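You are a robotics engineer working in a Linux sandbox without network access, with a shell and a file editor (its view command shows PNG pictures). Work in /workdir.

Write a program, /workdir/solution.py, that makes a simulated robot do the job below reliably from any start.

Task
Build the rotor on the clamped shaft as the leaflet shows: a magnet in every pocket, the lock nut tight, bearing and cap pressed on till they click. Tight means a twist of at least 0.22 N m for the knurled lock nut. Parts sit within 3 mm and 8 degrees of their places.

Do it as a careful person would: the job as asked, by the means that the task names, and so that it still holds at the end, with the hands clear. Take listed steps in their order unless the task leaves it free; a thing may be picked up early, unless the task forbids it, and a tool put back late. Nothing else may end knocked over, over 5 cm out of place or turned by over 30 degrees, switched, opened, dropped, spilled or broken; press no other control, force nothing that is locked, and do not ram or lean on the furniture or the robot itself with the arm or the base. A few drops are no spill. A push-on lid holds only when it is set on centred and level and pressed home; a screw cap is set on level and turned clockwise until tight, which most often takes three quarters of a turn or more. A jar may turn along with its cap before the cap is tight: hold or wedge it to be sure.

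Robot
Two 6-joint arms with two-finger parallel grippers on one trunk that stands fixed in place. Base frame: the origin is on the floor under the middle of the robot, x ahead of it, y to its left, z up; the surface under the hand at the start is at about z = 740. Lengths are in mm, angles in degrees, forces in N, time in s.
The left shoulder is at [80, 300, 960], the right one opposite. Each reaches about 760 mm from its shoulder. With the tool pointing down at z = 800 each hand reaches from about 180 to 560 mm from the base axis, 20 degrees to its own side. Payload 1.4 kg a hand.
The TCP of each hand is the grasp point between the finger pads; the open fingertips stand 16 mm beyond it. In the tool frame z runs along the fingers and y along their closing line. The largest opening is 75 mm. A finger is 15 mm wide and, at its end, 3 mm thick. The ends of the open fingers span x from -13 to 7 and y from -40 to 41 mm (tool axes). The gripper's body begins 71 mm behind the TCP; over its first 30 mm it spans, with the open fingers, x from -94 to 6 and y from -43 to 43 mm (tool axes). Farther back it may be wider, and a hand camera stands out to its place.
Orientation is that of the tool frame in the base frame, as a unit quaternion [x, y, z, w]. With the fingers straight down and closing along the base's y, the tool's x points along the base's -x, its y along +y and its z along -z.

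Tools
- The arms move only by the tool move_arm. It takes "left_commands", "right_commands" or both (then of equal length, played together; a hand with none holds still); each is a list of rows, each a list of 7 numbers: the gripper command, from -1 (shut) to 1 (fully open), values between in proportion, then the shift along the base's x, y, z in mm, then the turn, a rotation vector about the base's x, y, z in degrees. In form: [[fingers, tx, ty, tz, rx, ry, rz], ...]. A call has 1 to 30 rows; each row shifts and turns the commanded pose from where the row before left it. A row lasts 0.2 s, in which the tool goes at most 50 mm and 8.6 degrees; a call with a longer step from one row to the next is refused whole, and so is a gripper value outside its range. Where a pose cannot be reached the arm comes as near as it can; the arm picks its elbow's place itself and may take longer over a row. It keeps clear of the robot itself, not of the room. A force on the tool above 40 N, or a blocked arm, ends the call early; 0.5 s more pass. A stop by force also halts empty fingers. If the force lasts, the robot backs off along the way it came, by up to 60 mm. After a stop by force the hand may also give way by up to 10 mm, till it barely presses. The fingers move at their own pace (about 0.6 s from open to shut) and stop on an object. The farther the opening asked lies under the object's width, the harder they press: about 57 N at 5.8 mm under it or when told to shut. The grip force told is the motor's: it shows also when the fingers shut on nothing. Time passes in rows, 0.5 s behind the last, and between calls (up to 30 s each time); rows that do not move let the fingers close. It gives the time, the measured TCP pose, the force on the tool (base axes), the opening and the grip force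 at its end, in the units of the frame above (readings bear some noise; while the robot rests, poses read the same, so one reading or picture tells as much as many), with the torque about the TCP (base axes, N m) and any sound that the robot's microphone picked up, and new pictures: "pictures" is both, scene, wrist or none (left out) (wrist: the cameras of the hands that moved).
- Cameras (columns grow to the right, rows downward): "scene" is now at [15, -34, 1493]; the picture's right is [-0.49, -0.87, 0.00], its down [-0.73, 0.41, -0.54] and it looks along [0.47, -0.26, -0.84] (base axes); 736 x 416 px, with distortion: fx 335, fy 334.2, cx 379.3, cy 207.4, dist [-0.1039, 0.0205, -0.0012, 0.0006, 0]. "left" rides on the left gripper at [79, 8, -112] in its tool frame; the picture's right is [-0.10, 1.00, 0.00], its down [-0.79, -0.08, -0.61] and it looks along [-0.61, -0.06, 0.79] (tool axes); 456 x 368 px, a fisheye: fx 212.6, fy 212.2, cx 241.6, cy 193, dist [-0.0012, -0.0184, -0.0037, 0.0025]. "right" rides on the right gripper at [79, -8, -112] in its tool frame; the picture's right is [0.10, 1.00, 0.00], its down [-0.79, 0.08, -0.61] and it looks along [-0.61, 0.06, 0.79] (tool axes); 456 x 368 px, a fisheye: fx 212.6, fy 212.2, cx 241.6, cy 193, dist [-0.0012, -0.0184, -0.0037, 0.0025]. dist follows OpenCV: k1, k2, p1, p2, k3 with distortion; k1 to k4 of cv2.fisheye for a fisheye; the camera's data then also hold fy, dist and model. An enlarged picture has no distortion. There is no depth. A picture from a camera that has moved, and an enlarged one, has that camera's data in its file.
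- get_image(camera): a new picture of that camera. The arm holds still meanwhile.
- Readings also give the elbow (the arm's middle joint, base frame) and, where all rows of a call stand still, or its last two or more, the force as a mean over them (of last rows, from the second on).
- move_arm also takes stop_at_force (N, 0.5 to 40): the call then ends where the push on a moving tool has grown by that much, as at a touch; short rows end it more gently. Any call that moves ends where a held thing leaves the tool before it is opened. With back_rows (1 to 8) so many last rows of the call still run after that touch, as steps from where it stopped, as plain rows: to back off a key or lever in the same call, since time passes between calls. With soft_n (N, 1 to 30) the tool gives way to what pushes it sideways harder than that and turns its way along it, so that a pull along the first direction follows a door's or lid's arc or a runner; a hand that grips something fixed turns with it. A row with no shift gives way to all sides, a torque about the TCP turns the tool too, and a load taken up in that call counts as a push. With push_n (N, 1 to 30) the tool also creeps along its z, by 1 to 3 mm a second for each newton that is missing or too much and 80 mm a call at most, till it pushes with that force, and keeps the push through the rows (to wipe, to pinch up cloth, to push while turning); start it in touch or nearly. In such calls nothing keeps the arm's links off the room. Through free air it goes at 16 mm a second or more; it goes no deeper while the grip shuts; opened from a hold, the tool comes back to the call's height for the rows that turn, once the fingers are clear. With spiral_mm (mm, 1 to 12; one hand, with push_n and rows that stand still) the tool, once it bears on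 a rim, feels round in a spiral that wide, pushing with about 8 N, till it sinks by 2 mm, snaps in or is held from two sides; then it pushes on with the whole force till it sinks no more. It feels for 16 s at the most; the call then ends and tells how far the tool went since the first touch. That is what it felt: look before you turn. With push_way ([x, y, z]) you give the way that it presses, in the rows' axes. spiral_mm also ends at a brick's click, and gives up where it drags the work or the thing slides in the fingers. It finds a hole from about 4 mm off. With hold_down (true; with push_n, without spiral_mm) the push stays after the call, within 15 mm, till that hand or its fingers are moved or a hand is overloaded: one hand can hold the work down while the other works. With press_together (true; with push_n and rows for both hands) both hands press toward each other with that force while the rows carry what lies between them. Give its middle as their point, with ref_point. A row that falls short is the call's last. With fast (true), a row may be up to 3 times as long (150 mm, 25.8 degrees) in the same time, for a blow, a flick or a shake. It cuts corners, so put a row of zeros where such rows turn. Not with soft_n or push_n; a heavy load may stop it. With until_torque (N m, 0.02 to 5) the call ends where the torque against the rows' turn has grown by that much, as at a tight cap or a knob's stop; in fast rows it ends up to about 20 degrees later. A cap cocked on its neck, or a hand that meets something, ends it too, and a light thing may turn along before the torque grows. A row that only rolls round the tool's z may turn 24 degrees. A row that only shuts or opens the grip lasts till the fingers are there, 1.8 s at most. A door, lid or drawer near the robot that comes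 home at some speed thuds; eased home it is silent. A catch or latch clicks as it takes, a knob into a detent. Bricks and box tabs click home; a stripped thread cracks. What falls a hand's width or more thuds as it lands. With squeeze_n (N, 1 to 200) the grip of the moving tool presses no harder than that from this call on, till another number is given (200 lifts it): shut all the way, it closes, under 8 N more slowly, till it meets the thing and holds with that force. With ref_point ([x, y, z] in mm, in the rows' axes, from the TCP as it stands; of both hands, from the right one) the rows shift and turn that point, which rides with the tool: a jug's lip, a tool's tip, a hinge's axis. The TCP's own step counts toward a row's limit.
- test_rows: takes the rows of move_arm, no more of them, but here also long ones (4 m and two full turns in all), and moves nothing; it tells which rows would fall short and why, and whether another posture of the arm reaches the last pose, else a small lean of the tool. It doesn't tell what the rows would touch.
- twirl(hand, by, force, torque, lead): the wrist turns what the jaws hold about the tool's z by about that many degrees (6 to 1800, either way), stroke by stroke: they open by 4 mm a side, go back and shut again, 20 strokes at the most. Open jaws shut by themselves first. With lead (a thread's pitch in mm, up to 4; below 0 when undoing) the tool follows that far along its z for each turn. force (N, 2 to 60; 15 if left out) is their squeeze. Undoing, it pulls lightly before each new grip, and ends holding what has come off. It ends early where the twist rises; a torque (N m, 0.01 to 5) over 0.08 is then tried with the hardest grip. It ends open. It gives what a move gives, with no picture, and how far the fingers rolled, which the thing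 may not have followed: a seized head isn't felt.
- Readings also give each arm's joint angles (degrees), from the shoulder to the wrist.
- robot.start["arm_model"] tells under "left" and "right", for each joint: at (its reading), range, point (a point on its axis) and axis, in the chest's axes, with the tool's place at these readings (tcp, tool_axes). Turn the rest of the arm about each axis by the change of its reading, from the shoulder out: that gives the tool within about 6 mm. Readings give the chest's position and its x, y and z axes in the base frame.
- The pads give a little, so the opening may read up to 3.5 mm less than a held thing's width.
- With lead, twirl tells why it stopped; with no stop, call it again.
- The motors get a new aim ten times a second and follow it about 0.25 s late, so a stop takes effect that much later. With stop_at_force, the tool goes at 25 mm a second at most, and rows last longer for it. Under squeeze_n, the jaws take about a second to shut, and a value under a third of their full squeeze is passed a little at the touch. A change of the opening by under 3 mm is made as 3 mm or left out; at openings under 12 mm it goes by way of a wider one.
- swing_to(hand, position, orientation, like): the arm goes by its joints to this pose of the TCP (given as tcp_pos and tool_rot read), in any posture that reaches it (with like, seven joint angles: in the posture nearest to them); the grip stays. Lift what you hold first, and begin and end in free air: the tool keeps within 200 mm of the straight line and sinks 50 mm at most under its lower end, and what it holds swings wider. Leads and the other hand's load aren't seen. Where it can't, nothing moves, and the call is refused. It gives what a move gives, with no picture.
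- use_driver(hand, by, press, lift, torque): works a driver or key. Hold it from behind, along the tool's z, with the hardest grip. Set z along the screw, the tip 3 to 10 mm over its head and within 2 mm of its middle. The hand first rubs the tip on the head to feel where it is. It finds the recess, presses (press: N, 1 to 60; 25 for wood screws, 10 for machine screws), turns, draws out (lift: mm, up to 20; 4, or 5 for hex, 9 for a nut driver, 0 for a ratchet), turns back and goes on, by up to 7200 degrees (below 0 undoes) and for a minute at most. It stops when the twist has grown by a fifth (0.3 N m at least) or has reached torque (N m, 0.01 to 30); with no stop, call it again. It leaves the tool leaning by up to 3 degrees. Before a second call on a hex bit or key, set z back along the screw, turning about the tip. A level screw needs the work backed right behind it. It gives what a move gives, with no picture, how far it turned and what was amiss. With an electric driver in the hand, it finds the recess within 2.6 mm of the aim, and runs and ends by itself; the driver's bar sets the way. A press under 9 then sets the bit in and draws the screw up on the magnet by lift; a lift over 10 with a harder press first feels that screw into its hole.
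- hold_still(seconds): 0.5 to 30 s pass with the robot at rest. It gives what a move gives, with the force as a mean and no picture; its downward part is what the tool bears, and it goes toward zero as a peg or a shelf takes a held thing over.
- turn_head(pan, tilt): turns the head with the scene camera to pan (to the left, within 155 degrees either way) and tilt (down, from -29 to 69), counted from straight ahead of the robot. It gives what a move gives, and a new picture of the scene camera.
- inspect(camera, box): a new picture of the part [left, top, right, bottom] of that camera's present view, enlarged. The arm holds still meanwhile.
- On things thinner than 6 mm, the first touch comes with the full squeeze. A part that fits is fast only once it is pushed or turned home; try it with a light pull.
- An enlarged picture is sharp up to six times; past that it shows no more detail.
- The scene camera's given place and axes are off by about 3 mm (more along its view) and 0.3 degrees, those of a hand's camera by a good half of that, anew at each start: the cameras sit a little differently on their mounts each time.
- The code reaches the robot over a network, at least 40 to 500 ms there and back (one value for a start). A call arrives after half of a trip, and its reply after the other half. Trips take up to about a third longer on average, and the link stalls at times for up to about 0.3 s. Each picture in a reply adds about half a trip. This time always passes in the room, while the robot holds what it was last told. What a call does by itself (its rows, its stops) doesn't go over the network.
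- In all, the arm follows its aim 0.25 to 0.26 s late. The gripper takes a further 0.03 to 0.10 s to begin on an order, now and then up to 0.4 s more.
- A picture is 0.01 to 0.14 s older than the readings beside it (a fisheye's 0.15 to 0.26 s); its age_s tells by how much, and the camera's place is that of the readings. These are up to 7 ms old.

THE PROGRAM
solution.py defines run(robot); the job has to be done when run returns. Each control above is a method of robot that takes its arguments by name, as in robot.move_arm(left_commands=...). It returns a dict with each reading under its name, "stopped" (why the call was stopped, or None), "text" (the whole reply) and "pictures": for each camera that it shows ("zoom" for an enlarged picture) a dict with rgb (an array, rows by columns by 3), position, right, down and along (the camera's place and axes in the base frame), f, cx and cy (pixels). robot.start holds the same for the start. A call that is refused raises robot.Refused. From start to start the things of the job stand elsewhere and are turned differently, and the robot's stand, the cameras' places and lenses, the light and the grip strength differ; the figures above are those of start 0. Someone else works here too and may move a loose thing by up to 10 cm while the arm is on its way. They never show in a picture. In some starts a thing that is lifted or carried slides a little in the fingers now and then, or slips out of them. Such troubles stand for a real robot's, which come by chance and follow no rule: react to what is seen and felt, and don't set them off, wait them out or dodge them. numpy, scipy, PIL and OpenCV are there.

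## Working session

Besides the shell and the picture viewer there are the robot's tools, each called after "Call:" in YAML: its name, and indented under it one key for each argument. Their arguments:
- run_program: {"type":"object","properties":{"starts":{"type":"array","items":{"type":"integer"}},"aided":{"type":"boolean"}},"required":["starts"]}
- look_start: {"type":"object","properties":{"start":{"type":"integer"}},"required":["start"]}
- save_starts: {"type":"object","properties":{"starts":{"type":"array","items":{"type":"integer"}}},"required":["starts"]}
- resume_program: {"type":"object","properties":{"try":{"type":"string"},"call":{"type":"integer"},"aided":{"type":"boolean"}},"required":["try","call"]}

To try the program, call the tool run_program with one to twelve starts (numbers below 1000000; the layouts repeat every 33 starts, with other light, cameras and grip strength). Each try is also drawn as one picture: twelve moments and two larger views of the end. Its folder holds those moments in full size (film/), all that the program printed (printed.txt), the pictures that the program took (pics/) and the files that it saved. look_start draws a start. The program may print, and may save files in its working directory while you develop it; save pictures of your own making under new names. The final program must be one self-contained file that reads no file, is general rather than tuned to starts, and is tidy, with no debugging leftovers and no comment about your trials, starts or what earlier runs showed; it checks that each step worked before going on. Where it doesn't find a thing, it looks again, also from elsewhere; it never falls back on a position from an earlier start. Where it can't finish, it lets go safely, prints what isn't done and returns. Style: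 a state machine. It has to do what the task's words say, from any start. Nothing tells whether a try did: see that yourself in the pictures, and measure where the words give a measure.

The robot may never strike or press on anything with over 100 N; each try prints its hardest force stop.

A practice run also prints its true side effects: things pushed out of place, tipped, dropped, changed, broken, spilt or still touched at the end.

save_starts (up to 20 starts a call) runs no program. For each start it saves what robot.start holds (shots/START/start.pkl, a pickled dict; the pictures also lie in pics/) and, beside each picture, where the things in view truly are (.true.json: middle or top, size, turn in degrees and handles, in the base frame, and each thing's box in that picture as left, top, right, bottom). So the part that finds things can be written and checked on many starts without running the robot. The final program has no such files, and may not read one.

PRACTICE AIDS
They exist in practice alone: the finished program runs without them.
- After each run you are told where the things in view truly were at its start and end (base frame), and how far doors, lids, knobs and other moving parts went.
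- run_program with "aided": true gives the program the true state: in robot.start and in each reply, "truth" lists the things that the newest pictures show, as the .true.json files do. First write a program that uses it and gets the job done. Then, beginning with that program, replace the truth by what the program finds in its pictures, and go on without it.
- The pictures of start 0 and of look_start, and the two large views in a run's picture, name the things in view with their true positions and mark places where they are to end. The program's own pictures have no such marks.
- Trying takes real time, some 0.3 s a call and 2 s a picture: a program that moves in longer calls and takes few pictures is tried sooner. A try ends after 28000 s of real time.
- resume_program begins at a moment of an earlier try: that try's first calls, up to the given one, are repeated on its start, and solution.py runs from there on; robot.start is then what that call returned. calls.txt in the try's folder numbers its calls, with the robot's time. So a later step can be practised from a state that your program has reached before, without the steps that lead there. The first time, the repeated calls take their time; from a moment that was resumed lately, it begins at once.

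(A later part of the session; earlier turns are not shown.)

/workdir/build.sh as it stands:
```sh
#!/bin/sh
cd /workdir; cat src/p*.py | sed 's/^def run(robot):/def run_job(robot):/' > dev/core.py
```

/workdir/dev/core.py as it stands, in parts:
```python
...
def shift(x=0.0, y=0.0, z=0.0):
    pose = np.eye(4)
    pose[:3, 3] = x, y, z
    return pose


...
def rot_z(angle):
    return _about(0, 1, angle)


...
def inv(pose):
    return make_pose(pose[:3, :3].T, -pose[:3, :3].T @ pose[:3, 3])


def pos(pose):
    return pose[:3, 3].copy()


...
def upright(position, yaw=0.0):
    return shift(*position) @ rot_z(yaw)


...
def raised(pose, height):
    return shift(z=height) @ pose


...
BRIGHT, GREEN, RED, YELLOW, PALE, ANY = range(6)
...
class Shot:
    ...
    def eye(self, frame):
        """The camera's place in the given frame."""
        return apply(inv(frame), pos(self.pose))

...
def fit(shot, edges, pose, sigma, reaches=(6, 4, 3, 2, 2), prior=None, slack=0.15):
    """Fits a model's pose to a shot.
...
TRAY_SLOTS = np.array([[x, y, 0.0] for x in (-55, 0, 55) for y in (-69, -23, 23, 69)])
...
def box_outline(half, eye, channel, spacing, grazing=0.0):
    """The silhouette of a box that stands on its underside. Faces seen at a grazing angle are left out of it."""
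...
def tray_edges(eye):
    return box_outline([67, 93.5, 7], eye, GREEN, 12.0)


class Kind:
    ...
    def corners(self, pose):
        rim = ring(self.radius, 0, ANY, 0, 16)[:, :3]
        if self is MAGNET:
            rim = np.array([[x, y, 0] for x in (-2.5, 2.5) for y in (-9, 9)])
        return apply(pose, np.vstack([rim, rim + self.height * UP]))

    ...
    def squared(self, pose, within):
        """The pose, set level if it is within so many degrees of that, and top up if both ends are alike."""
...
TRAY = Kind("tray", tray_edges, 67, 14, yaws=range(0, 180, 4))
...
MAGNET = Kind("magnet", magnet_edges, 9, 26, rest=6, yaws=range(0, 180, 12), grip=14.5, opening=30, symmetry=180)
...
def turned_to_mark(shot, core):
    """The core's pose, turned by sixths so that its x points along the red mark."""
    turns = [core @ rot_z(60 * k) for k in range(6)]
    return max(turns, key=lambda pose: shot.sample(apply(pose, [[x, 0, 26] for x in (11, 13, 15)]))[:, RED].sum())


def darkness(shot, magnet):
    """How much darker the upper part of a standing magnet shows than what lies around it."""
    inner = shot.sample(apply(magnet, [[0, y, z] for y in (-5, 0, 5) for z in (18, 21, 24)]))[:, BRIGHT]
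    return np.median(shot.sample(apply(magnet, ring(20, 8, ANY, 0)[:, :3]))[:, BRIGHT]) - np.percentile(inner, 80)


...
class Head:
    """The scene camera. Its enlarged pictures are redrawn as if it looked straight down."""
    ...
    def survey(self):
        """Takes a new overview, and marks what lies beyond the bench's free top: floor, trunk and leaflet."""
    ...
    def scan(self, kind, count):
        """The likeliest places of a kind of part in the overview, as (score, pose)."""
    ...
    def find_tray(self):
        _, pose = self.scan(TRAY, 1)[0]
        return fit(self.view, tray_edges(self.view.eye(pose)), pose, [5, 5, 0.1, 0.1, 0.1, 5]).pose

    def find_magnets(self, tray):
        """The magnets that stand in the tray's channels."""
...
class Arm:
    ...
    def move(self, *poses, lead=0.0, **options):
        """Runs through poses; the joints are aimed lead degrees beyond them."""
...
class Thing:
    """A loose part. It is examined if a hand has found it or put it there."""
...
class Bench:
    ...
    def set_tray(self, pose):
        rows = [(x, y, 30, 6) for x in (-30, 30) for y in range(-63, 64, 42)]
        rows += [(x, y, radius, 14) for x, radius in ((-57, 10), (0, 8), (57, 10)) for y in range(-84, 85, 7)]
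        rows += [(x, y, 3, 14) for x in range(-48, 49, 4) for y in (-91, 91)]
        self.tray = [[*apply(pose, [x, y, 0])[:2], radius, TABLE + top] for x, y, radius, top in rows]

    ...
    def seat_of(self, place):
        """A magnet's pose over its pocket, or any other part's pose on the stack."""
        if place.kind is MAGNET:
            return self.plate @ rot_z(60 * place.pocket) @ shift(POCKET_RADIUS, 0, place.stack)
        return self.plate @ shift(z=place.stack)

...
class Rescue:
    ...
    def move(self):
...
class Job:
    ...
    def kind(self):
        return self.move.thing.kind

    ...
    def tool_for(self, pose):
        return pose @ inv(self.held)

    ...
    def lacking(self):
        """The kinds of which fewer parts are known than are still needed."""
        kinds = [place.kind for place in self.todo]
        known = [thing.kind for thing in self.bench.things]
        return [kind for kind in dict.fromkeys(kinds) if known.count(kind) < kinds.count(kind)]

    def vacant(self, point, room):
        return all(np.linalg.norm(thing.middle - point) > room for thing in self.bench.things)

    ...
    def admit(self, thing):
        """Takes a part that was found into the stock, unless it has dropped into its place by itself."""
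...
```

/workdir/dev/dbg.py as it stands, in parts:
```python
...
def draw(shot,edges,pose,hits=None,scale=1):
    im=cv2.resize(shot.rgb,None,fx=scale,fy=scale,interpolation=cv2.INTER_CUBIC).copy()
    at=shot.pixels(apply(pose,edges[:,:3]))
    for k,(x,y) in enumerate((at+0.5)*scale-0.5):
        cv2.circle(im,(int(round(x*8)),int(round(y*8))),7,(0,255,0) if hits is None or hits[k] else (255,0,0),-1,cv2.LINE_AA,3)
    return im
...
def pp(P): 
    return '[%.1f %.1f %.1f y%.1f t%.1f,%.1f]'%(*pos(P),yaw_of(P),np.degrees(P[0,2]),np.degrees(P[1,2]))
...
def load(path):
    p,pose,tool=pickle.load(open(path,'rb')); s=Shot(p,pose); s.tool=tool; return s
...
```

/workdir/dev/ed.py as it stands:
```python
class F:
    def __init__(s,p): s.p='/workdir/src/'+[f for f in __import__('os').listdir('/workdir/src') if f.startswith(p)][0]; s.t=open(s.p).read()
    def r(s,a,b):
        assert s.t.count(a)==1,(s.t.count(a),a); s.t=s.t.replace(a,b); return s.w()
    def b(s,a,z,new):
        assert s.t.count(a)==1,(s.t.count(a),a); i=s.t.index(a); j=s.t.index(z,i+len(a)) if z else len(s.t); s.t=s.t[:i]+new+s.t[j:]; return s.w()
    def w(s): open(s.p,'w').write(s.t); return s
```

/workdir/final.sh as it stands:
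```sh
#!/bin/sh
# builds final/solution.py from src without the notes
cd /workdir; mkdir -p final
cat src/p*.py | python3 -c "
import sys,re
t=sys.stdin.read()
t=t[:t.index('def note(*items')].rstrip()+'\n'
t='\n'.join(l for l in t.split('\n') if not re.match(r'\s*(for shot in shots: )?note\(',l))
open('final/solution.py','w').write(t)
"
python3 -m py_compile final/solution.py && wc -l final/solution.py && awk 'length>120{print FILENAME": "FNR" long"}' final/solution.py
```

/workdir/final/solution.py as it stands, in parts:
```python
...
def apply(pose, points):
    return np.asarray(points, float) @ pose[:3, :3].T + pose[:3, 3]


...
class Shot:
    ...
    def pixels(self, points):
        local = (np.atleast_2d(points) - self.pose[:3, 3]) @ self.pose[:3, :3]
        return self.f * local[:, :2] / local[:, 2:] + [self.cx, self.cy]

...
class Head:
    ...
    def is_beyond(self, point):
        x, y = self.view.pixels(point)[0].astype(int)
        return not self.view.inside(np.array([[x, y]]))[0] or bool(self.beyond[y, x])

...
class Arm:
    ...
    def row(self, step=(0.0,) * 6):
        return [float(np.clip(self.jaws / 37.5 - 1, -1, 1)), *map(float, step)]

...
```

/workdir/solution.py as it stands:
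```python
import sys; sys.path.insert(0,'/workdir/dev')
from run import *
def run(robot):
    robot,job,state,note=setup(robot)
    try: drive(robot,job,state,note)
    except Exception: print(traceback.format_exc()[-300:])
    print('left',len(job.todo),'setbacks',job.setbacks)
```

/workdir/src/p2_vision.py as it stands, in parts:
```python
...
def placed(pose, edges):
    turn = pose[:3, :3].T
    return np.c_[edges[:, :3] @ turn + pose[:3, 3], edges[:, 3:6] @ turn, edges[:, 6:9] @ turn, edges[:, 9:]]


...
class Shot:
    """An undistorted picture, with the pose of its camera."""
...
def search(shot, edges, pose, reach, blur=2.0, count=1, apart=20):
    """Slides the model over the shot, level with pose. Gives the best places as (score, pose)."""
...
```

View /tmp/m.png

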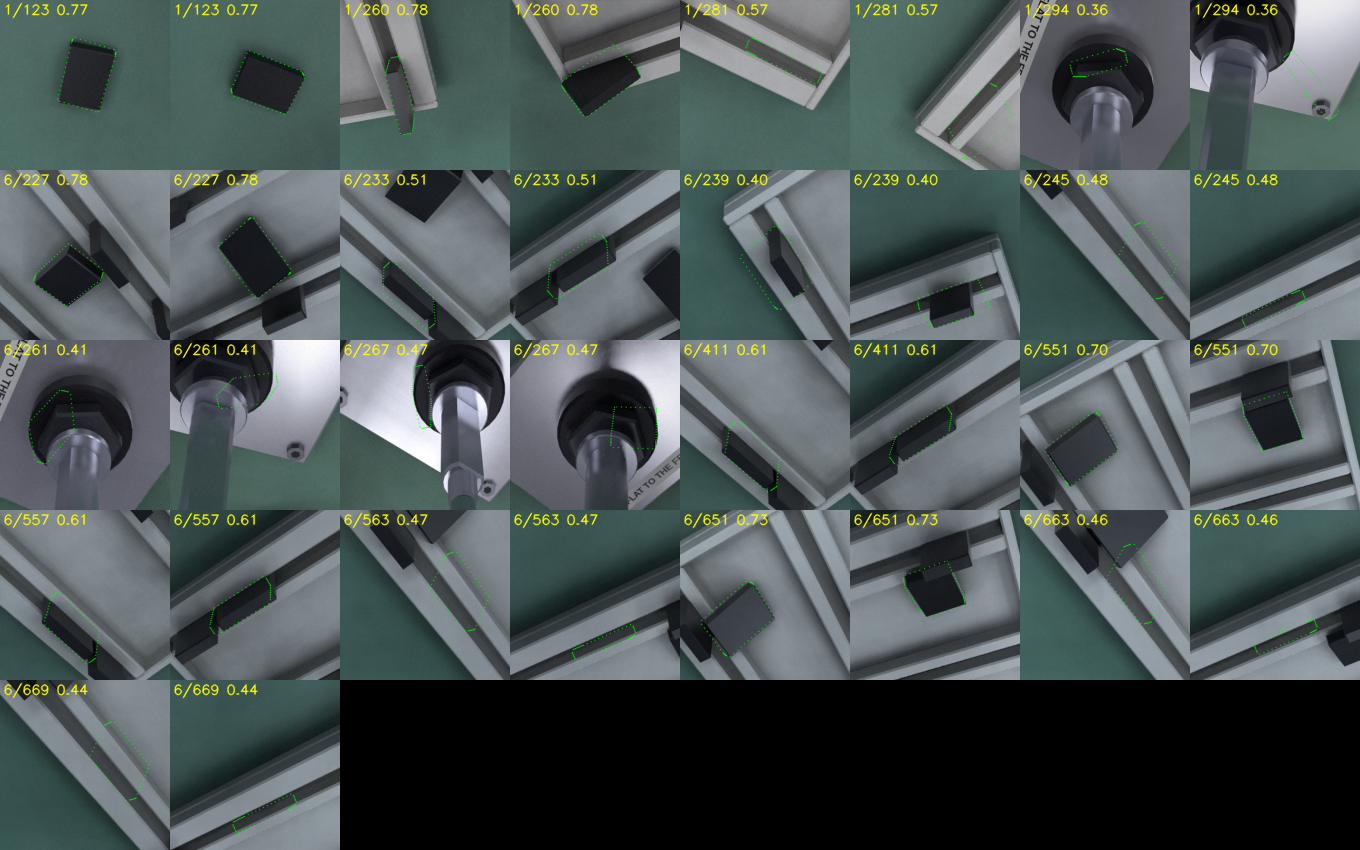

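```bash
cd /workdir/dev; python3 - <<'E'
from ed import *
f=F('p3')
f.r('''    return outer - inner > 0.15''','''    return inner < np.minimum(outer - 0.15, np.percentile(shot.channels[::16, ::16, PALE], 70) - 0.45)''')
f.r('''whether it is darker well inside it than well outside it.''','''whether it is dark just inside it and paler outside it.''')
E
cd ..; ./build.sh; python3 dev/t_fall.py | sed 's/ z7[0-9]* t[0-9]* ;/;/g; s/ T z7[0-9]* t[0-9]*//g; s/ old [01]\.[0-9]*//g; s/ | /:/g'
```

```text
1.3:0.69;  1.5:0.90;  1.7:0.87;  1.8:0.93;  1.11:0.77;  1.13:0.95;  1.15:1.00;  6.0:0.87;  6.2:0.58;  6.4:0.88;  6.6:0.78;  6.8:0.86;  6.12:0.56;  6.14:0.80;  9.2:1.00;  9.4:0.74;  9.6:0.72;  9.10:0.73;  9.12:0.98;  9.14:0.77;  1/116:1.00;  1/123:0.77;  1/260:0.78;  1/266:0.97;  1/281:0.56;  1/294:0.36;  6/112:0.88;  6/118:1.00;  6/227:0.78;  6/233:0.51;  6/239:0.40;  6/245:0.48;  6/261:0.41;  6/267:0.47;  6/390:1.00;  6/411:0.60;  6/551:0.70;  6/557:0.61;  6/563:0.47;  6/651:0.73;  6/663:0.46;  6/669:0.44;  5.5s
```

```bash
cd /workdir/dev; python3 - <<'E'
from ed import *
f=F('p7')
f.r('''        if match.share < 0.58:
            return self.follow_lead
        pose = kind.squared(match.pose, 6 if kind is MAGNET else 3)
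        return self.admit(Thing(kind, turned_to_mark(shots[-1], pose) if kind is CORE else pose, examined=True))
''','''        if match.share < 0.45:
            return self.follow_lead
        pose = kind.squared(match.pose, 6 if kind is MAGNET else 3)
        thing = Thing(kind, turned_to_mark(shots[-1], pose) if kind is CORE else pose, examined=True)
        merit = match.share - 0.05 * sum(np.linalg.norm(thing.middle - at) < 10 for at in self.doubted)
        if merit > 0.66:
            return self.admit(thing)
        self.maybes.append((merit, thing))
        return self.follow_lead
''')
f.r('''        self.leads, self.looked_behind = [], False
''','''        self.leads, self.maybes, self.looked_behind = [], [], False
''')
f.r('''        self.leads, self.doubted = [], []
''','''        self.leads, self.maybes, self.doubted = [], [], []
''')
f.b('''        """A magnet that was lost right over its pocket and lies''','''            off = self.lost_at - pos(''','''        """Settles for the best of the doubtful finds, the more readily the more setbacks there have been.

        A magnet that was lost right over its pocket and lies nowhere else has dropped into the pocket.
        """
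        self.maybes.sort(key=lambda maybe: maybe[0])
        while self.maybes:
            merit, thing = self.maybes.pop()
            if merit > 0.54 - 0.03 * self.setbacks and thing.kind in self.lacking() and self.vacant(thing.middle, 6):
                return self.admit(thing)
        if self.lost_at is not None and MAGNET in self.lacking() and self.move.at_pocket:
''')
f.r('''        over = self.tool_for(raised(self.bench.seat_of(place), 18))
''','''        self.move.at_pocket = True
        over = self.tool_for(raised(self.bench.seat_of(place), 18))
''')
F('p6').r('''        self.tries, self.checks, self.seated_grip = 0, 0, None''','''        self.tries, self.checks, self.seated_grip, self.at_pocket = 0, 0, None, False''')
E
cd ..; cat src/p4*.py; sed -n '/^def tray_edges/,/^def /p;/^def locate/,/^def /p' src/p3*.py; sed -n 155,166p src/p3*.py; ls shots | tr '\n' ' '; ls dev
```

```text
# --------------------------------------------------------------- head camera


class Head:
    """The scene camera. Its enlarged pictures are redrawn as if it looked straight down."""

    def __init__(self, robot):
        self.robot = robot
        self.picture = self.view = self.covered = self.beyond = None

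    def aim(self, pan=0.0, tilt=60.0):
        self.picture = self.robot.turn_head(pan=pan, tilt=tilt)["pictures"]["scene"]

    def zoom(self, points):
        """An enlarged shot that takes in the given points."""
        height, width = self.picture["rgb"].shape[:2]
        at = lens_pixels(self.picture, apply(inv(camera_pose(self.picture)), points))
        low = np.clip(at.min(0), 0, [width - 12, height - 12])
        high = np.clip(at.max(0), low + 12, [width, height])
        picture = self.robot.inspect(camera="scene", box=[*map(float, low), *map(float, high)])["pictures"]["zoom"]
        return Shot(picture, camera_pose(picture))

    def close_up(self, point, radius):
        corners = [[x, y, z] for x in (-radius, radius) for y in (-radius, radius) for z in (-5, 5)]
        return self.zoom(np.asarray(point) + corners)

    def overview(self, xs=(130, 830), ys=(-780, 720), tiles=(3, 3)):
        """The bench from above, one pixel a millimetre."""
        eye = pos(camera_pose(self.picture))
        pose = make_pose([[0, -1, 0], [-1, 0, 0], [0, 0, -1]], eye)
        y, x = np.meshgrid(np.arange(ys[1], ys[0], -1.0), np.arange(xs[1], xs[0], -1.0))
        ground = np.stack([x, y, np.full_like(x, TABLE + 10)], -1)
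        rgb = np.zeros((*x.shape, 3), np.uint8)
        for rows in np.array_split(np.arange(x.shape[0]), tiles[0]):
            for columns in np.array_split(np.arange(x.shape[1]), tiles[1]):
                tile = np.s_[rows[0]:rows[-1] + 1, columns[0]:columns[-1] + 1]
                points = ground[tile].reshape(-1, 3)
                shot = self.zoom(points[::97])
                at = shot.pixels(points).reshape(len(rows), len(columns), 2).astype(np.float32)
                rgb[tile] = cv2.remap(shot.rgb, at[..., 0], at[..., 1], cv2.INTER_LINEAR,
                                      borderMode=cv2.BORDER_REPLICATE)
        return Shot({"rgb": rgb, "f": eye[2] - TABLE - 10, "cx": ys[1] - eye[1], "cy": xs[1] - eye[0]}, pose)

    def survey(self):
        """Takes a new overview, and marks what lies beyond the bench's free top: floor, trunk and leaflet."""
        self.view = self.overview()
        green = np.clip(100 * cv2.medianBlur(self.view.channels[..., GREEN], 5) + 50, 0, 255).astype(np.uint8)
        other = cv2.threshold(green, 0, 1, cv2.THRESH_BINARY_INV | cv2.THRESH_OTSU)[1]
        self.covered = cv2.morphologyEx(other, cv2.MORPH_OPEN, disk(3)) > 0
        other = cv2.morphologyEx(other, cv2.MORPH_CLOSE, disk(8))
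        labels = cv2.connectedComponents(cv2.morphologyEx(other, cv2.MORPH_OPEN, disk(36)))[1]
        rim = np.r_[labels[0], labels[:, 0], labels[:, -1]]
        self.beyond = np.isin(labels, rim[rim > 0])

    def is_beyond(self, point):
        x, y = self.view.pixels(point)[0].astype(int)
        return not self.view.inside(np.array([[x, y]]))[0] or bool(self.beyond[y, x])

    def scan(self, kind, count):
        """The likeliest places of a kind of part in the overview, as (score, pose)."""
        found = []
        for x in np.arange(220, 830, 175):
            for y in np.arange(-690, 700, 175):
                poses = [upright([x, y, TABLE + kind.rest], yaw) for yaw in kind.yaws]
                found += candidates(self.view, kind, poses, 90, 1.5, min(count, 8))
        found = [(score - 0.3 * self.is_beyond(pos(pose)), pose) for score, pose in found]
        return strongest(found, 1.6 * kind.radius)[:count]

    def find_tray(self):
        _, pose = self.scan(TRAY, 1)[0]
        return fit(self.view, tray_edges(self.view.eye(pose)), pose, [5, 5, 0.1, 0.1, 0.1, 5]).pose

    def find_magnets(self, tray):
        """The magnets that stand in the tray's channels."""
        magnets = []
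        for half in (TRAY_SLOTS[TRAY_SLOTS[:, 1] < 0], TRAY_SLOTS[TRAY_SLOTS[:, 1] > 0]):
            shot = self.zoom(apply(tray, np.vstack([half + [x, y, 20] for x in (-25, 25) for y in (-30, 30)])))
            for slot in half:
                guess = tray @ shift(*slot) @ shift(z=MAGNET.rest)
                _, pose = candidates(shot, MAGNET, [guess], 8, 1.5)[0]
                match = refit(shot, MAGNET, pose, [3, 3, 0.3, 0.3, 0.3, 1])
                if darkness(shot, match.pose) > 0.2 and match.share > 0.25:
                    magnets.append(match.pose)
        return magnets

    def still_sees(self, kind, pose):
        shot = self.close_up(kind.middle(pose), kind.radius + 25)
        match = refit_fallen(shot, kind, slide_fallen(shot, kind, pose, 8)[1], [3, 3, 3, 2, 2, 2])
        note("still", kind.name, match.share, inv(pose) @ match.pose)
        return match.share > 0.5

    def find_plate(self):
        best = None
        for _, collar in self.scan(COLLAR, 3):
            match = find_plate(self.close_up(pos(collar), 95), collar, 8, PLATE.yaws, [5, 5, 0.3, 0.1, 0.1, 5])
            if best is None or match.share > best.share:
                best = match
        return best


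def tray_edges(eye):
    return box_outline([67, 93.5, 7], eye, GREEN, 12.0)


class Kind:
    """A kind of part: its look and size, the height at which it usually rests, and how it is gripped.

    yaws are the turns that look different; a part may be put down turned by any multiple of symmetry.
    grip is the height of the fingertips over its underside. tint is a channel, and the sign of its change off the part.
    """

    def __init__(self, name, edges, radius, height, rest=0, yaws=(0,), grip=0, opening=75, symmetry=10, tint=(PALE, 1)):
        self.name, self.edges, self.radius, self.height, self.rest = name, edges, radius, height, rest
        self.yaws, self.grip, self.opening, self.symmetry, self.tint = yaws, grip, opening, symmetry, tint

    def middle(self, pose):
        return apply(pose, [0, 0, self.height / 2])

    def flipped(self, pose):
        return pose @ shift(z=self.height) @ rot_x(180)

    def corners(self, pose):
        rim = ring(self.radius, 0, ANY, 0, 16)[:, :3]
        if self is MAGNET:
            rim = np.array([[x, y, 0] for x in (-2.5, 2.5) for y in (-9, 9)])
        return apply(pose, np.vstack([rim, rim + self.height * UP]))

    def grounded(self, pose):
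        return raised(pose, TABLE - self.corners(pose)[:, 2].min())

    def squared(self, pose, within):
        """The pose, set level if it is within so many degrees of that, and top up if both ends are alike."""
        if pose[2, 2] < 0 and self is not CAP:
            pose = self.flipped(pose)
        axes = pose[:3, :3].T if self is MAGNET else pose[:3, 2:3].T
        axis = max([*axes, *-axes], key=lambda axis: axis[2])
        angle = np.degrees(np.arccos(min(axis[2], 1.0)))
        return turned(pose, self.middle(pose), angle * unit(np.cross(axis, UP))) if angle < within else pose

    def width(self, grip):
        """The part's width between the jaws; grip is the tool's pose in the part's frame."""
        return (5, 18, 26)[np.abs(grip[:3, 1]).argmax()] if self is MAGNET else round(2 * self.radius)


COLLAR = Kind("collar", collar_edges, 24, 22)
PLATE = Kind("plate", plate_outline, 75, 10, yaws=range(0, 180, 5))
TRAY = Kind("tray", tray_edges, 67, 14, yaws=range(0, 180, 4))
DISC = Kind("disc", disc_edges, 28.5, 5, rest=17, grip=-3, opening=68, tint=(YELLOW, -1))
CORE = Kind("core", core_edges, 29, 26, yaws=range(0, 60, 6), grip=10, opening=68, symmetry=360)
MAGNET = Kind("magnet", magnet_edges, 9, 26, rest=6, yaws=range(0, 180, 12), grip=14.5, opening=30, symmetry=180)
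NUT = Kind("nut", nut_edges, 15.7, 12, grip=2.5, opening=44)
BEARING = Kind("bearing", bearing_edges, 15, 9, grip=1.5, opening=42)
CAP = Kind("cap", cap_edges, 8, 15, grip=4, opening=28, tint=(GREEN, -1))


def candidates(shot, kind, poses, reach, blur, count=1):
def candidates(shot, kind, poses, reach, blur, count=1):
    """The best places for a part within reach (mm) of any of the poses, as (score, pose)."""
    scale = shot.scale(pos(poses[0]))
    found = []
    for pose in poses:
        found += search(shot, kind.edges(shot.eye(pose)), pose, np.multiply(reach, scale), blur, count,
                        kind.radius * scale)
    return strongest(found, 1.6 * kind.radius)[:count]


def strongest(found, apart):
    kept = []
0 1 10 11 12 13 14 15 16 17 18 19 2 3 4 5 6 7 8 9 __pycache__
core.py
core_old.py
dbg.py
ed.py
fix1.py
geo.py
h.py
kin.py
lay
mag.py
mk_lay.py
run.py
s14_a.pkl
s14_b.pkl
s14_c.pkl
s14_d.pkl
scatter.py
sol_drop.py
sol_full.py
sol_many.py
t_bundle.py
t_d2.py
t_dim.py
t_dim2.py
t_fall.py
t_fill.py
t_fill2.py
t_fr.py
t_held.py
t_k.py
t_ov.py
t_ov2.py
t_parts.py
t_pk.py
t_pl2.py
t_plan.py
t_plate.py
t_res.py
t_scan.py
t_see.py
t_tr.py
tr.sh
vis.py
```

```bash
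cd /workdir; ./build.sh; cat dev/t_tr.py; ls dev/lay | tr '\n' ' '; ls runs | grep -E "start(10|3)$" | tr '\n' ' '; cat dev/mk_lay.py | head -20
```

```text
import sys,glob; sys.path.insert(0,'/workdir/dev')
from run import *
ims=[]
for n in (0,4,10,14):
    d,plate,things,tray=pickle.load(open('/workdir/dev/lay/%d.pkl'%n,'rb')); s=Shot(*pickle.load(open(d,'rb')))
    x,y=np.meshgrid(np.arange(-120,120,.66),np.arange(-120,120,.66)); P=apply(tray,np.stack([x,y,0*x+8],-1).reshape(-1,3))
    at=s.pixels(P).reshape(*x.shape,2).astype(np.float32); im=cv2.remap(s.rgb,at[...,0],at[...,1],cv2.INTER_CUBIC)
    for k in range(-120,120,20): im[:5,int((k+120)/.66)]=255; im[int((k+120)/.66),:5]=255
    ims.append(im)
sheet(ims,4,'/tmp/m.png')
0.pkl 1.pkl 10.pkl 14.pkl 2.pkl 3.pkl 4.pkl 5.pkl 6.pkl 7.pkl 8.pkl 9.pkl 008_start3 009_start10 import sys,glob; sys.path.insert(0,'/workdir/dev')
from run import *
import core
from multiprocessing import Pool
def one(d):
    n=int(d.split('start')[1].split('/')[0]); s=Shot(*pickle.load(open(d,'rb')))
    H=Head(None); H.overview=lambda:s; H.survey(); H.close_up=lambda p,r:s
    c=H.scan(COLLAR,1)[0][1]
    m=find_plate(s,c,6,PLATE.yaws,[5,5,.3,.1,.1,5]); plate=m.pose
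    # label side faces the robot
    things=[]
    for kind,w in ((CORE,2),(DISC,2),(BEARING,1),(CAP,1),(NUT,1)):
        k=0
        for sc,P in H.scan(kind,w+3):
            if k<w and min(np.hypot(*(pos(P)-pos(o))[:2]) for o in [plate]+[t[1] for t in things])>32:
                if kind is CORE: P=turned_to_mark(s,refit(s,CORE,P,[3,3,.1,.1,.1,5]).pose)
                things.append((kind.name,P)); k+=1
    tray=H.find_tray()[1]
    pickle.dump((d,plate,things,tray),open('/workdir/dev/lay/%d.pkl'%n,'wb'))
    dd=lambda P:'%d,%d(%d)'%(*pos(P)[:2],min(np.hypot(*(pos(P)-shoulder(a))[:2]) for a in(1,-1)))
```

```bash
cd /workdir; cat > dev/t_tr.py <<'E'
import sys,glob; sys.path.insert(0,'/workdir/dev')
from run import *
for n in [10,0,1,2,3,4,5,6,7,8,9,14]:
    d,plate,things,tray=pickle.load(open('/workdir/dev/lay/%d.pkl'%n,'rb')); s=Shot(*pickle.load(open(d,'rb')))
    H=Head(None); H.overview=lambda:s; H.survey()
    C=H.scan(TRAY,3); print(n,[('%.2f'%c,pp(P)[:18]) for c,P in C][:2 if n!=10 else 3])
    if n==10:
        im=s.rgb.copy()
        for c,P in C: im=draw(Shot(dict(rgb=im,f=s.f,cx=s.cx,cy=s.cy),s.pose),tray_edges(s.eye(P)),P)
        im[H.beyond]//=2; cv2.imwrite('/tmp/a.png',cv2.resize(im,None,fx=.6,fy=.6,interpolation=cv2.INTER_AREA)[...,::-1])
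E
python3 dev/t_tr.py
```

```text
10 [('0.36', '[624.2 214.1 740.0'), ('0.34', '[707.8 137.8 740.0'), ('0.25', '[473.0 371.0 740.0')]
0 [('0.65', '[409.1 137.8 740.0'), ('0.38', '[603.1 -309.9 740.')]
1 [('0.61', '[458.3 112.7 740.0'), ('0.33', '[446.2 -418.3 740.')]
2 [('0.66', '[510.8 224.2 740.0'), ('0.41', '[470.3 -229.3 740.')]
3 [('0.57', '[380.9 46.1 740.0 '), ('0.41', '[478.3 -331.0 740.')]
4 [('0.59', '[568.0 189.0 740.0'), ('0.34', '[467.3 -330.0 740.')]
5 [('0.60', '[446.0 87.1 740.0 '), ('0.41', '[469.3 -280.8 740.')]
6 [('0.53', '[430.0 170.0 740.0'), ('0.40', '[477.3 -308.9 740.')]
7 [('0.45', '[559.0 246.0 740.0'), ('0.41', '[372.9 -140.9 740.')]
8 [('0.65', '[414.1 183.0 740.0'), ('0.37', '[582.0 -316.9 740.')]
9 [('0.49', '[493.7 319.8 740.0'), ('0.41', '[439.2 -254.7 740.')]
14 [('0.61', '[409.0 199.0 740.0'), ('0.36', '[395.0 -378.2 740.')]
```

View /tmp/a.png

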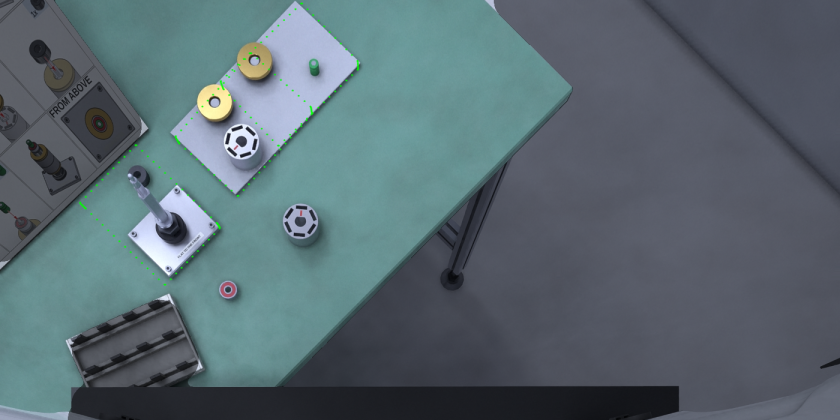

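```bash
cd /workdir/dev; grep -n "TRAY_SLOTS =" ../src/*.py; sed -n '/^def magnet_edges/,/^def /p;/^def darkness/,/^def /p' ../src/p3*.py; python3 - <<'E'
from ed import *
F('p3').r('''def tray_edges(eye):
    return box_outline([67, 93.5, 7], eye, GREEN, 12.0)
''','''def tray_outline(eye):
    return box_outline([67, 93.5, 7], eye, GREEN, 12.0)


def tray_edges(eye):
    slots = [shift(*slot) @ shift(z=6) for slot in TRAY_SLOTS]
    magnets = np.vstack([placed(slot, box_outline([2.5, 9, 13], eye - pos(slot), BRIGHT, 6.0)) for slot in slots])
    return np.vstack([tray_outline(eye), magnets[magnets[:, 2] > 16][::2]])
''')
f=F('p4')
f.b('''    def find_tray(self):''','''    def find_magnets''','''    def find_tray(self, last=None):
        """The tray's pose. One that has been seen before is looked for near that place."""
        if last is None:
            _, pose = self.scan(TRAY, 1)[0]
        else:
            edges = tray_outline(self.view.eye(last))
            found = [search(self.view, edges, last @ rot_z(turn), 110, 1.5)[0] for turn in range(-24, 25, 3)]
            score, pose = search(self.view, edges, last, 6, 1.5)[0]
            _, pose = max(found + [(score + 0.12, pose)], key=lambda item: item[0])
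        return fit(self.view, tray_outline(self.view.eye(pose)), pose, [5, 5, 0.1, 0.1, 0.1, 5]).pose

''')
f.r('''                if darkness(shot, match.pose) > 0.2 and match.share > 0.25:
                    magnets.append(match.pose)
''','''                if darkness(shot, match.pose) > 0.2 and match.share > 0.25:
                    magnets.append(match.pose)
                elif any(map(self.is_beyond, MAGNET.corners(guess))):
                    magnets.append(guess)
''')
f.r('''"""The magnets that stand in the tray's channels."""''','''"""The magnets that stand in the tray's channels. Slots that the robot's trunk hides count as filled."""''')
f=F('p7')
f.r('''        tray = self.head.find_tray()
        self.bench.set_tray(tray)
        for thing in [Thing(MAGNET, pose) for pose in self.head.find_magnets(tray)]:''','''        self.tray = self.head.find_tray(self.tray)
        self.bench.set_tray(self.tray)
        for thing in [Thing(MAGNET, pose) for pose in self.head.find_magnets(self.tray)]:''')
f.r('''for thing in self.bench.things), tray)''','''for thing in self.bench.things), self.tray)''')
f.r('''self.bench = self.arm = self.move =''','''self.bench = self.tray = self.arm = self.move =''')
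E
cd ..; ./build.sh; sed -i 's/    if n==10:/    T=H.find_tray(); H.zoom=lambda p:s; print("   ",pp(T),len(H.find_magnets(T)),pp(inv(T)@H.find_tray(T)),pp(inv(T)@H.find_tray(shift(60,-50)@T)))\n    if n==10:/' dev/t_tr.py; python3 dev/t_tr.py | paste - - | tr -d "'[]" | cut -c1-190
```

```text
../src/p3_parts.py:6:TRAY_SLOTS = np.array([[x, y, 0.0] for x in (-55, 0, 55) for y in (-69, -23, 23, 69)])
def magnet_edges(eye, held=False):
    """What the fingers, or else the tray's walls, leave in sight of a glossy magnet that stands."""
    edges = magnet_outline(eye, BRIGHT, 0.15)
    across = np.abs(edges[:, 3:5] @ unit(eye[:2])) + np.abs(edges[:, 5]) < 0.5
    if held:
        edges[across, 9:] = ANY, 0
        return edges[across | (edges[:, 2] < 13)]
    if abs(eye[0]) > 0.15 * np.linalg.norm(eye):
        return edges[edges[:, 2] >= 8]
    way = np.sign(eye[1])
    edges[across & (edges[:, 2] > 13), 10] = 0
    return np.vstack([edges[across | (edges[:, 2] >= 8)],
                      line([-2, 9 * way, 25.3], [2, 9 * way, 25.3], [0, way, 0], BRIGHT, -1)])


def tray_edges(eye):
def darkness(shot, magnet):
    """How much darker the upper part of a standing magnet shows than what lies around it."""
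    inner = shot.sample(apply(magnet, [[0, y, z] for y in (-5, 0, 5) for z in (18, 21, 24)]))[:, BRIGHT]
    return np.median(shot.sample(apply(magnet, ring(20, 8, ANY, 0)[:, :3]))[:, BRIGHT]) - np.percentile(inner, 80)


def find_part(shot, kind, guess, reach, rise=3.0):
Still running in the background as job /tmp/bash_jobs.1000/cc0ca633fee2 (pid 5720).
```

```bash
sleep 20; cat /tmp/bash_jobs.1000/cc0ca633fee2/stdout | tail -5; ps aux --sort=-%cpu | head -4 | cut -c1-150
```

```text
    inner = shot.sample(apply(magnet, [[0, y, z] for y in (-5, 0, 5) for z in (18, 21, 24)]))[:, BRIGHT]
    return np.median(shot.sample(apply(magnet, ring(20, 8, ANY, 0)[:, :3]))[:, BRIGHT]) - np.percentile(inner, 80)


def find_part(shot, kind, guess, reach, rise=3.0):
USER       PID %CPU %MEM    VSZ   RSS TTY      STAT START   TIME COMMAND
agent     5856 50.0  0.1   7112  4216 ?        R    21:07   0:00 ps aux --sort=-%cpu
root        51  1.3  0.0      0     0 ?        S    13:25   6:25 [kswapd0]
```

```bash
kill -- -$(cat /tmp/bash_jobs.1000/cc0ca633fee2/pid); cd /workdir; sed -n '/^def box_outline/,/^def /p' src/p3*.py; cat > /tmp/t.py <<'E'
import sys,glob; sys.path.insert(0,'/workdir/dev')
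from run import *
d,plate,things,tray=pickle.load(open('/workdir/dev/lay/10.pkl','rb')); s=Shot(*pickle.load(open(d,'rb')))
P=upright([400,200,740]); t=time.time(); e=tray_edges(s.eye(P)); print(len(e),time.time()-t)
for b in (1.5,2.5,3.7):
    search(s,e,P,90,b); t=time.time(); search(s,e,P,90,b); print(b,time.time()-t)
E
python3 /tmp/t.py
```

```text
def box_outline(half, eye, channel, spacing, grazing=0.0):
    """The silhouette of a box that stands on its underside. Faces seen at a grazing angle are left out of it."""
    half = np.array(half, float)
    eye = eye - half * UP
    seen = np.sign(eye) * (np.abs(eye) - half > grazing * np.linalg.norm(eye))
    edges = []
    for k, (i, j) in enumerate([(1, 2), (0, 2), (0, 1)]):
        for a, b in [(1, 1), (1, -1), (-1, 1), (-1, -1)]:
            if (seen[i] == a) != (seen[j] == b):
                out = a * np.eye(3)[i] + b * np.eye(3)[j]
                middle, reach = (out + UP) * half, half * np.eye(3)[k]
                edges.append(line(middle - reach, middle + reach, unit(out), channel, 1,
                                  max(6, int(2 * half[k] / spacing)), 0.5 / half[k]))
    return np.vstack(edges)


def collar_edges(eye):
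184 0.010074615478515625
1.5 0.020636558532714844
2.5 0.015507698059082031
3.7 0.011124372482299805
```

```bash
cd /workdir; cat > dev/t_tr.py <<'E'
import sys,glob; sys.path.insert(0,'/workdir/dev')
from run import *
for n in map(int,sys.argv[1:]):
    d,plate,things,tray=pickle.load(open('/workdir/dev/lay/%d.pkl'%n,'rb')); s=Shot(*pickle.load(open(d,'rb')))
    H=Head(None); H.overview=lambda:s; H.survey()
    C=H.scan(TRAY,2); H.scan=lambda k,n:C; T=H.find_tray(); H.zoom=lambda p:s
    print(n,['%.2f'%c for c,P in C],pp(T),len(H.find_magnets(T)),pp(inv(T)@H.find_tray(T))[:12],pp(inv(T)@H.find_tray(shift(60,-50)@T))[:12],flush=True)
E
python3 dev/t_tr.py 10 7 3 & python3 dev/t_tr.py 9 6 4; wait
```

```text
10 ['0.24', '0.17'] [239.0 397.1 740.0 y24.2 t-0.0,0.0] 12 [0.0 -0.0 -0 [0.0 -0.0 -0
9 ['0.56', '0.16'] [491.4 316.5 740.0 y22.7 t0.0,-0.0] 12 [0.8 2.9 0.0 [0.1 4.6 -0.
6 ['0.58', '0.17'] [428.9 167.9 740.0 y18.0 t-0.0,-0.0] 12 [0.1 3.5 0.0 [0.1 3.5 0.0
7 ['0.57', '0.18'] [558.7 242.9 740.0 y22.5 t-0.0,0.0] 12 [0.0 -0.0 0. [-0.0 4.3 0.
4 ['0.59', '0.18'] [566.4 188.0 740.0 y150.7 t-0.0,0.0] 12 [0.5 -2.2 0. [0.5 -2.2 0.
3 ['0.54', '0.19'] [381.3 44.3 740.0 y158.1 t0.0,0.0] 12 [2.3 -0.1 0. [2.3 -0.1 0.
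```

```bash
cd /workdir/dev; python3 - <<'E'
from ed import *
f=F('p4')
f.r('''score - 0.3 * self.is_beyond(pos(pose)), pose)''','''score - 0.3 * (kind is not TRAY and self.is_beyond(pos(pose))), pose)''')
f.r('''        return fit(self.view, tray_outline(self.view.eye(pose)), pose, [5, 5, 0.1, 0.1, 0.1, 5]).pose
''','''        pose = fit(self.view, tray_outline(self.view.eye(pose)), pose, [5, 5, 0.1, 0.1, 0.1, 5]).pose
        corners = apply(pose, [[x, y, 10] for x in (-85, 85) for y in (-110, 110)])
        corners[:, 0] = np.maximum(corners[:, 0], TRUNK_HIDES)
        self.beyond = cv2.fillConvexPoly(np.uint8(self.beyond), cv2.convexHull(np.int32(self.view.pixels(corners))), 0) > 0
        return pose
''')
f.r('''elif any(map(self.is_beyond, MAGNET.corners(guess))):''','''elif MAGNET.corners(guess)[:, 0].min() < TRUNK_HIDES:''')
f.r('''

class Head:''','''
TRUNK_HIDES = 192.0  # the head cannot see the bench nearer than this


class Head:''')
E
cd ..; ./build.sh; cat > dev/sum.sh <<'E'
#!/bin/sh
# one line per start of a run
for d in /workdir/runs/$1_start*; do echo "== ${d##*_} $(stat -c %y $d/big0.npz | cut -c12-16)-$(stat -c %y $d/log.txt | cut -c12-16)"; grep -E " (SETBACK|lead1) " $d/notes.txt | sed -E 's/stopped in row.*hand\): //; s/; the commanded.*//; s/\.[0-9]\b//g; s/SETBACK //' | cut -c1-90 | head -${2:-14}; done
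E
chmod +x dev/sum.sh
```

```text
(no output)
```

Call:
run_program:
  starts: [4,14,10,3]

```text
start 4: the program ran to its end; ended at 2079 s after 1015 calls; force stops 0; side effects: none; picture: runs/055_start4/film.png
truly, at the start (base frame, mm): balance disc middle [485.0, -173.0, 759.0], turned -88.0 degrees; rotor core middle [450.0, -550.0, 753.0], turned -142.0 degrees; magnet block middle [553.0, 281.0, 759.0], turned -120.0 degrees; magnet block middle [530.0, 241.0, 759.0], turned -120.0 degrees; magnet block middle [507.0, 201.0, 759.0], turned -120.0 degrees; magnet block middle [484.0, 161.0, 759.0], turned -120.0 degrees; magnet block middle [600.0, 254.0, 759.0], turned -120.0 degrees; magnet block middle [578.0, 214.0, 759.0], turned -120.0 degrees; balance disc middle [489.0, -268.0, 759.0], turned -88.0 degrees; rotor core middle [524.0, -367.0, 758.0], turned 84.0 degrees; magnet block middle [555.0, 174.0, 759.0], turned -120.0 degrees; magnet block middle [532.0, 134.0, 759.0], turned -120.0 degrees; magnet block middle [648.0, 227.0, 759.0], turned -120.0 degrees; magnet block middle [625.0, 187.0, 759.0], turned -120.0 degrees; magnet block middle [603.0, 147.0, 759.0], turned -120.0 degrees; magnet block middle [580.0, 107.0, 759.0], turned -120.0 degrees
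truly, at the end (base frame, mm): balance disc middle [455.0, -30.0, 786.0], turned -109.0 degrees; rotor core middle [455.0, -30.0, 802.0], turned -89.0 degrees; magnet block middle [444.0, -11.0, 802.0], turned -148.0 degrees; magnet block middle [444.0, -11.0, 827.0], turned -151.0 degrees; magnet block middle [465.0, -10.0, 802.0], turned -29.0 degrees; magnet block middle [433.0, -30.0, 802.0], turned -89.0 degrees; magnet block middle [444.0, -49.0, 827.0], turned 150.0 degrees; balance disc middle [454.0, -30.0, 843.0], turned 47.0 degrees; rotor core middle [455.0, -30.0, 828.0], turned -91.0 degrees; magnet block middle [465.0, -50.0, 827.0], turned -151.0 degrees; knurled lock nut middle [455.0, -30.0, 852.0], turned 86.0 degrees; red-sealed bearing middle [455.0, -30.0, 866.0], turned -77.0 degrees; encoder cap middle [455.0, -30.0, 880.0], turned -98.0 degrees
left 0 setbacks 0

start 14: the program ran to its end; ended at 1792 s after 900 calls; force stops 0; side effects: none; picture: runs/055_start14/film.png
truly, at the start (base frame, mm): balance disc middle [474.0, -272.0, 759.0], turned -103.0 degrees; rotor core middle [535.0, -18.0, 753.0], turned 0.0 degrees; magnet block middle [333.0, 241.0, 759.0], turned -70.0 degrees; magnet block middle [349.0, 198.0, 759.0], turned -70.0 degrees; magnet block middle [365.0, 155.0, 759.0], turned -70.0 degrees; magnet block middle [380.0, 112.0, 759.0], turned -70.0 degrees; magnet block middle [385.0, 260.0, 759.0], turned -70.0 degrees; magnet block middle [401.0, 217.0, 759.0], turned -70.0 degrees; balance disc middle [452.0, -364.0, 759.0], turned -103.0 degrees; rotor core middle [313.0, -73.0, 753.0], turned -149.0 degrees; magnet block middle [416.0, 174.0, 759.0], turned -70.0 degrees; magnet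 block middle [432.0, 130.0, 759.0], turned -70.0 degrees; magnet block middle [437.0, 279.0, 759.0], turned -70.0 degrees; magnet block middle [452.0, 236.0, 759.0], turned -70.0 degrees; magnet block middle [468.0, 193.0, 759.0], turned -70.0 degrees; magnet block middle [484.0, 149.0, 759.0], turned -70.0 degrees
truly, at the end (base frame, mm): balance disc middle [455.0, -30.0, 786.0], turned -103.0 degrees; rotor core middle [455.0, -30.0, 802.0], turned -91.0 degrees; magnet block middle [443.0, -11.0, 827.0], turned -148.0 degrees; magnet block middle [466.0, -50.0, 802.0], turned 28.0 degrees; magnet block middle [466.0, -11.0, 802.0], turned -31.0 degrees; magnet block middle [477.0, -30.0, 802.0], turned -91.0 degrees; magnet block middle [433.0, -30.0, 802.0], turned -91.0 degrees; magnet block middle [444.0, -50.0, 827.0], turned -27.0 degrees; balance disc middle [455.0, -31.0, 843.0], turned -93.0 degrees; rotor core middle [455.0, -30.0, 828.0], turned -88.0 degrees; magnet block middle [444.0, -50.0, 802.0], turned -31.0 degrees; magnet block middle [477.0, -29.0, 827.0], turned -88.0 degrees; magnet block middle [433.0, -31.0, 827.0], turned -88.0 degrees; magnet block middle [466.0, -11.0, 827.0], turned -28.0 degrees; magnet block middle [467.0, -49.0, 827.0], turned -150.0 degrees; knurled lock nut middle [455.0, -30.0, 852.0], turned -5.0 degrees
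left 0 setbacks 0

start 10: the program ran to its end; ended at 764 s after 445 calls; force stops 0; side effects: none; picture: runs/055_start10/film.png
truly, at the start (base frame, mm): balance disc middle [653.0, 262.0, 759.0], turned -44.0 degrees; rotor core middle [580.0, 215.0, 758.0], turned -132.0 degrees; magnet block middle [200.0, 355.0, 759.0], turned -66.0 degrees; magnet block middle [219.0, 313.0, 759.0], turned -66.0 degrees; magnet block middle [213.0, 462.0, 759.0], turned -66.0 degrees; magnet block middle [231.0, 420.0, 759.0], turned -66.0 degrees; balance disc middle [721.0, 196.0, 759.0], turned -44.0 degrees; rotor core middle [454.0, 120.0, 753.0], turned 85.0 degrees; magnet block middle [250.0, 378.0, 759.0], turned -66.0 degrees; magnet block middle [269.0, 336.0, 759.0], turned -66.0 degrees; magnet block middle [263.0, 484.0, 759.0], turned -66.0 degrees; magnet block middle [282.0, 442.0, 759.0], turned -66.0 degrees; magnet block middle [300.0, 400.0, 759.0], turned -66.0 degrees; magnet block middle [319.0, 358.0, 759.0], turned -66.0 degrees; knurled lock nut middle [541.0, 395.0, 746.0], turned -25.0 degrees; red-sealed bearing middle [350.0, 244.0, 744.0], turned -97.0 degrees
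truly, at the end (base frame, mm): balance disc middle [653.0, 262.0, 759.0], turned -44.0 degrees; rotor core middle [580.0, 215.0, 758.0], turned -132.0 degrees; magnet block middle [200.0, 355.0, 759.0], turned -66.0 degrees; magnet block middle [219.0, 313.0, 759.0], turned -66.0 degrees; magnet block middle [213.0, 462.0, 759.0], turned -66.0 degrees; magnet block middle [231.0, 420.0, 759.0], turned -66.0 degrees; balance disc middle [721.0, 196.0, 759.0], turned -44.0 degrees; rotor core middle [454.0, 120.0, 753.0], turned 85.0 degrees; magnet block middle [250.0, 378.0, 759.0], turned -66.0 degrees; magnet block middle [269.0, 336.0, 759.0], turned -66.0 degrees; magnet block middle [263.0, 484.0, 759.0], turned -66.0 degrees; magnet block middle [282.0, 442.0, 759.0], turned -66.0 degrees; magnet block middle [300.0, 400.0, 759.0], turned -66.0 degrees; magnet block middle [319.0, 358.0, 759.0], turned -66.0 degrees; knurled lock nut middle [541.0, 395.0, 746.0], turned -25.0 degrees; red-sealed bearing middle [350.0, 244.0, 744.0], turned -97.0 degrees
left 19 setbacks 10

start 3: the program ran to its end; ended at 2254 s after 1283 calls; force stops 0; side effects: none; picture: runs/055_start3/film.png
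truly, at the start (base frame, mm): balance disc middle [521.0, -317.0, 759.0], turned -90.0 degrees; rotor core middle [260.0, -381.0, 753.0], turned -82.0 degrees; magnet block middle [347.0, 132.0, 759.0], turned -112.0 degrees; magnet block middle [330.0, 89.0, 759.0], turned -112.0 degrees; magnet block middle [313.0, 46.0, 759.0], turned -112.0 degrees; magnet block middle [295.0, 4.0, 759.0], turned -112.0 degrees; magnet block middle [398.0, 111.0, 759.0], turned -112.0 degrees; magnet block middle [381.0, 68.0, 759.0], turned -112.0 degrees; balance disc middle [521.0, -412.0, 759.0], turned -90.0 degrees; rotor core middle [706.0, -489.0, 753.0], turned 143.0 degrees; magnet block middle [364.0, 26.0, 759.0], turned -112.0 degrees; magnet block middle [346.0, -17.0, 759.0], turned -112.0 degrees; magnet block middle [449.0, 91.0, 759.0], turned -112.0 degrees; magnet block middle [432.0, 48.0, 759.0], turned -112.0 degrees; magnet block middle [415.0, 5.0, 759.0], turned -112.0 degrees; magnet block middle [397.0, -38.0, 759.0], turned -112.0 degrees
truly, at the end (base frame, mm): balance disc middle [455.0, -130.0, 786.0], turned -167.0 degrees; rotor core middle [455.0, -130.0, 802.0], turned -87.0 degrees; magnet block middle [445.0, -150.0, 802.0], turned -26.0 degrees; magnet block middle [464.0, -110.0, 802.0], turned -27.0 degrees; magnet block middle [443.0, -111.0, 827.0], turned 31.0 degrees; magnet block middle [443.0, -111.0, 802.0], turned 33.0 degrees; magnet block middle [432.0, -132.0, 802.0], turned -87.0 degrees; magnet block middle [466.0, -111.0, 827.0], turned -30.0 degrees; balance disc middle [454.0, -130.0, 843.0], turned 85.0 degrees; rotor core middle [455.0, -130.0, 828.0], turned -89.0 degrees; magnet block middle [432.0, -131.0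, 827.0], turned -89.0 degrees; magnet block middle [477.0, -130.0, 827.0], turned -90.0 degrees; magnet block middle [444.0, -150.0, 827.0], turned 151.0 degrees; magnet block middle [466.0, -149.0, 827.0], turned -150.0 degrees; magnet block middle [477.0, -129.0, 802.0], turned -87.0 degrees; magnet block middle [467.0, -149.0, 802.0], turned -146.0 degrees
left 0 setbacks 0
```

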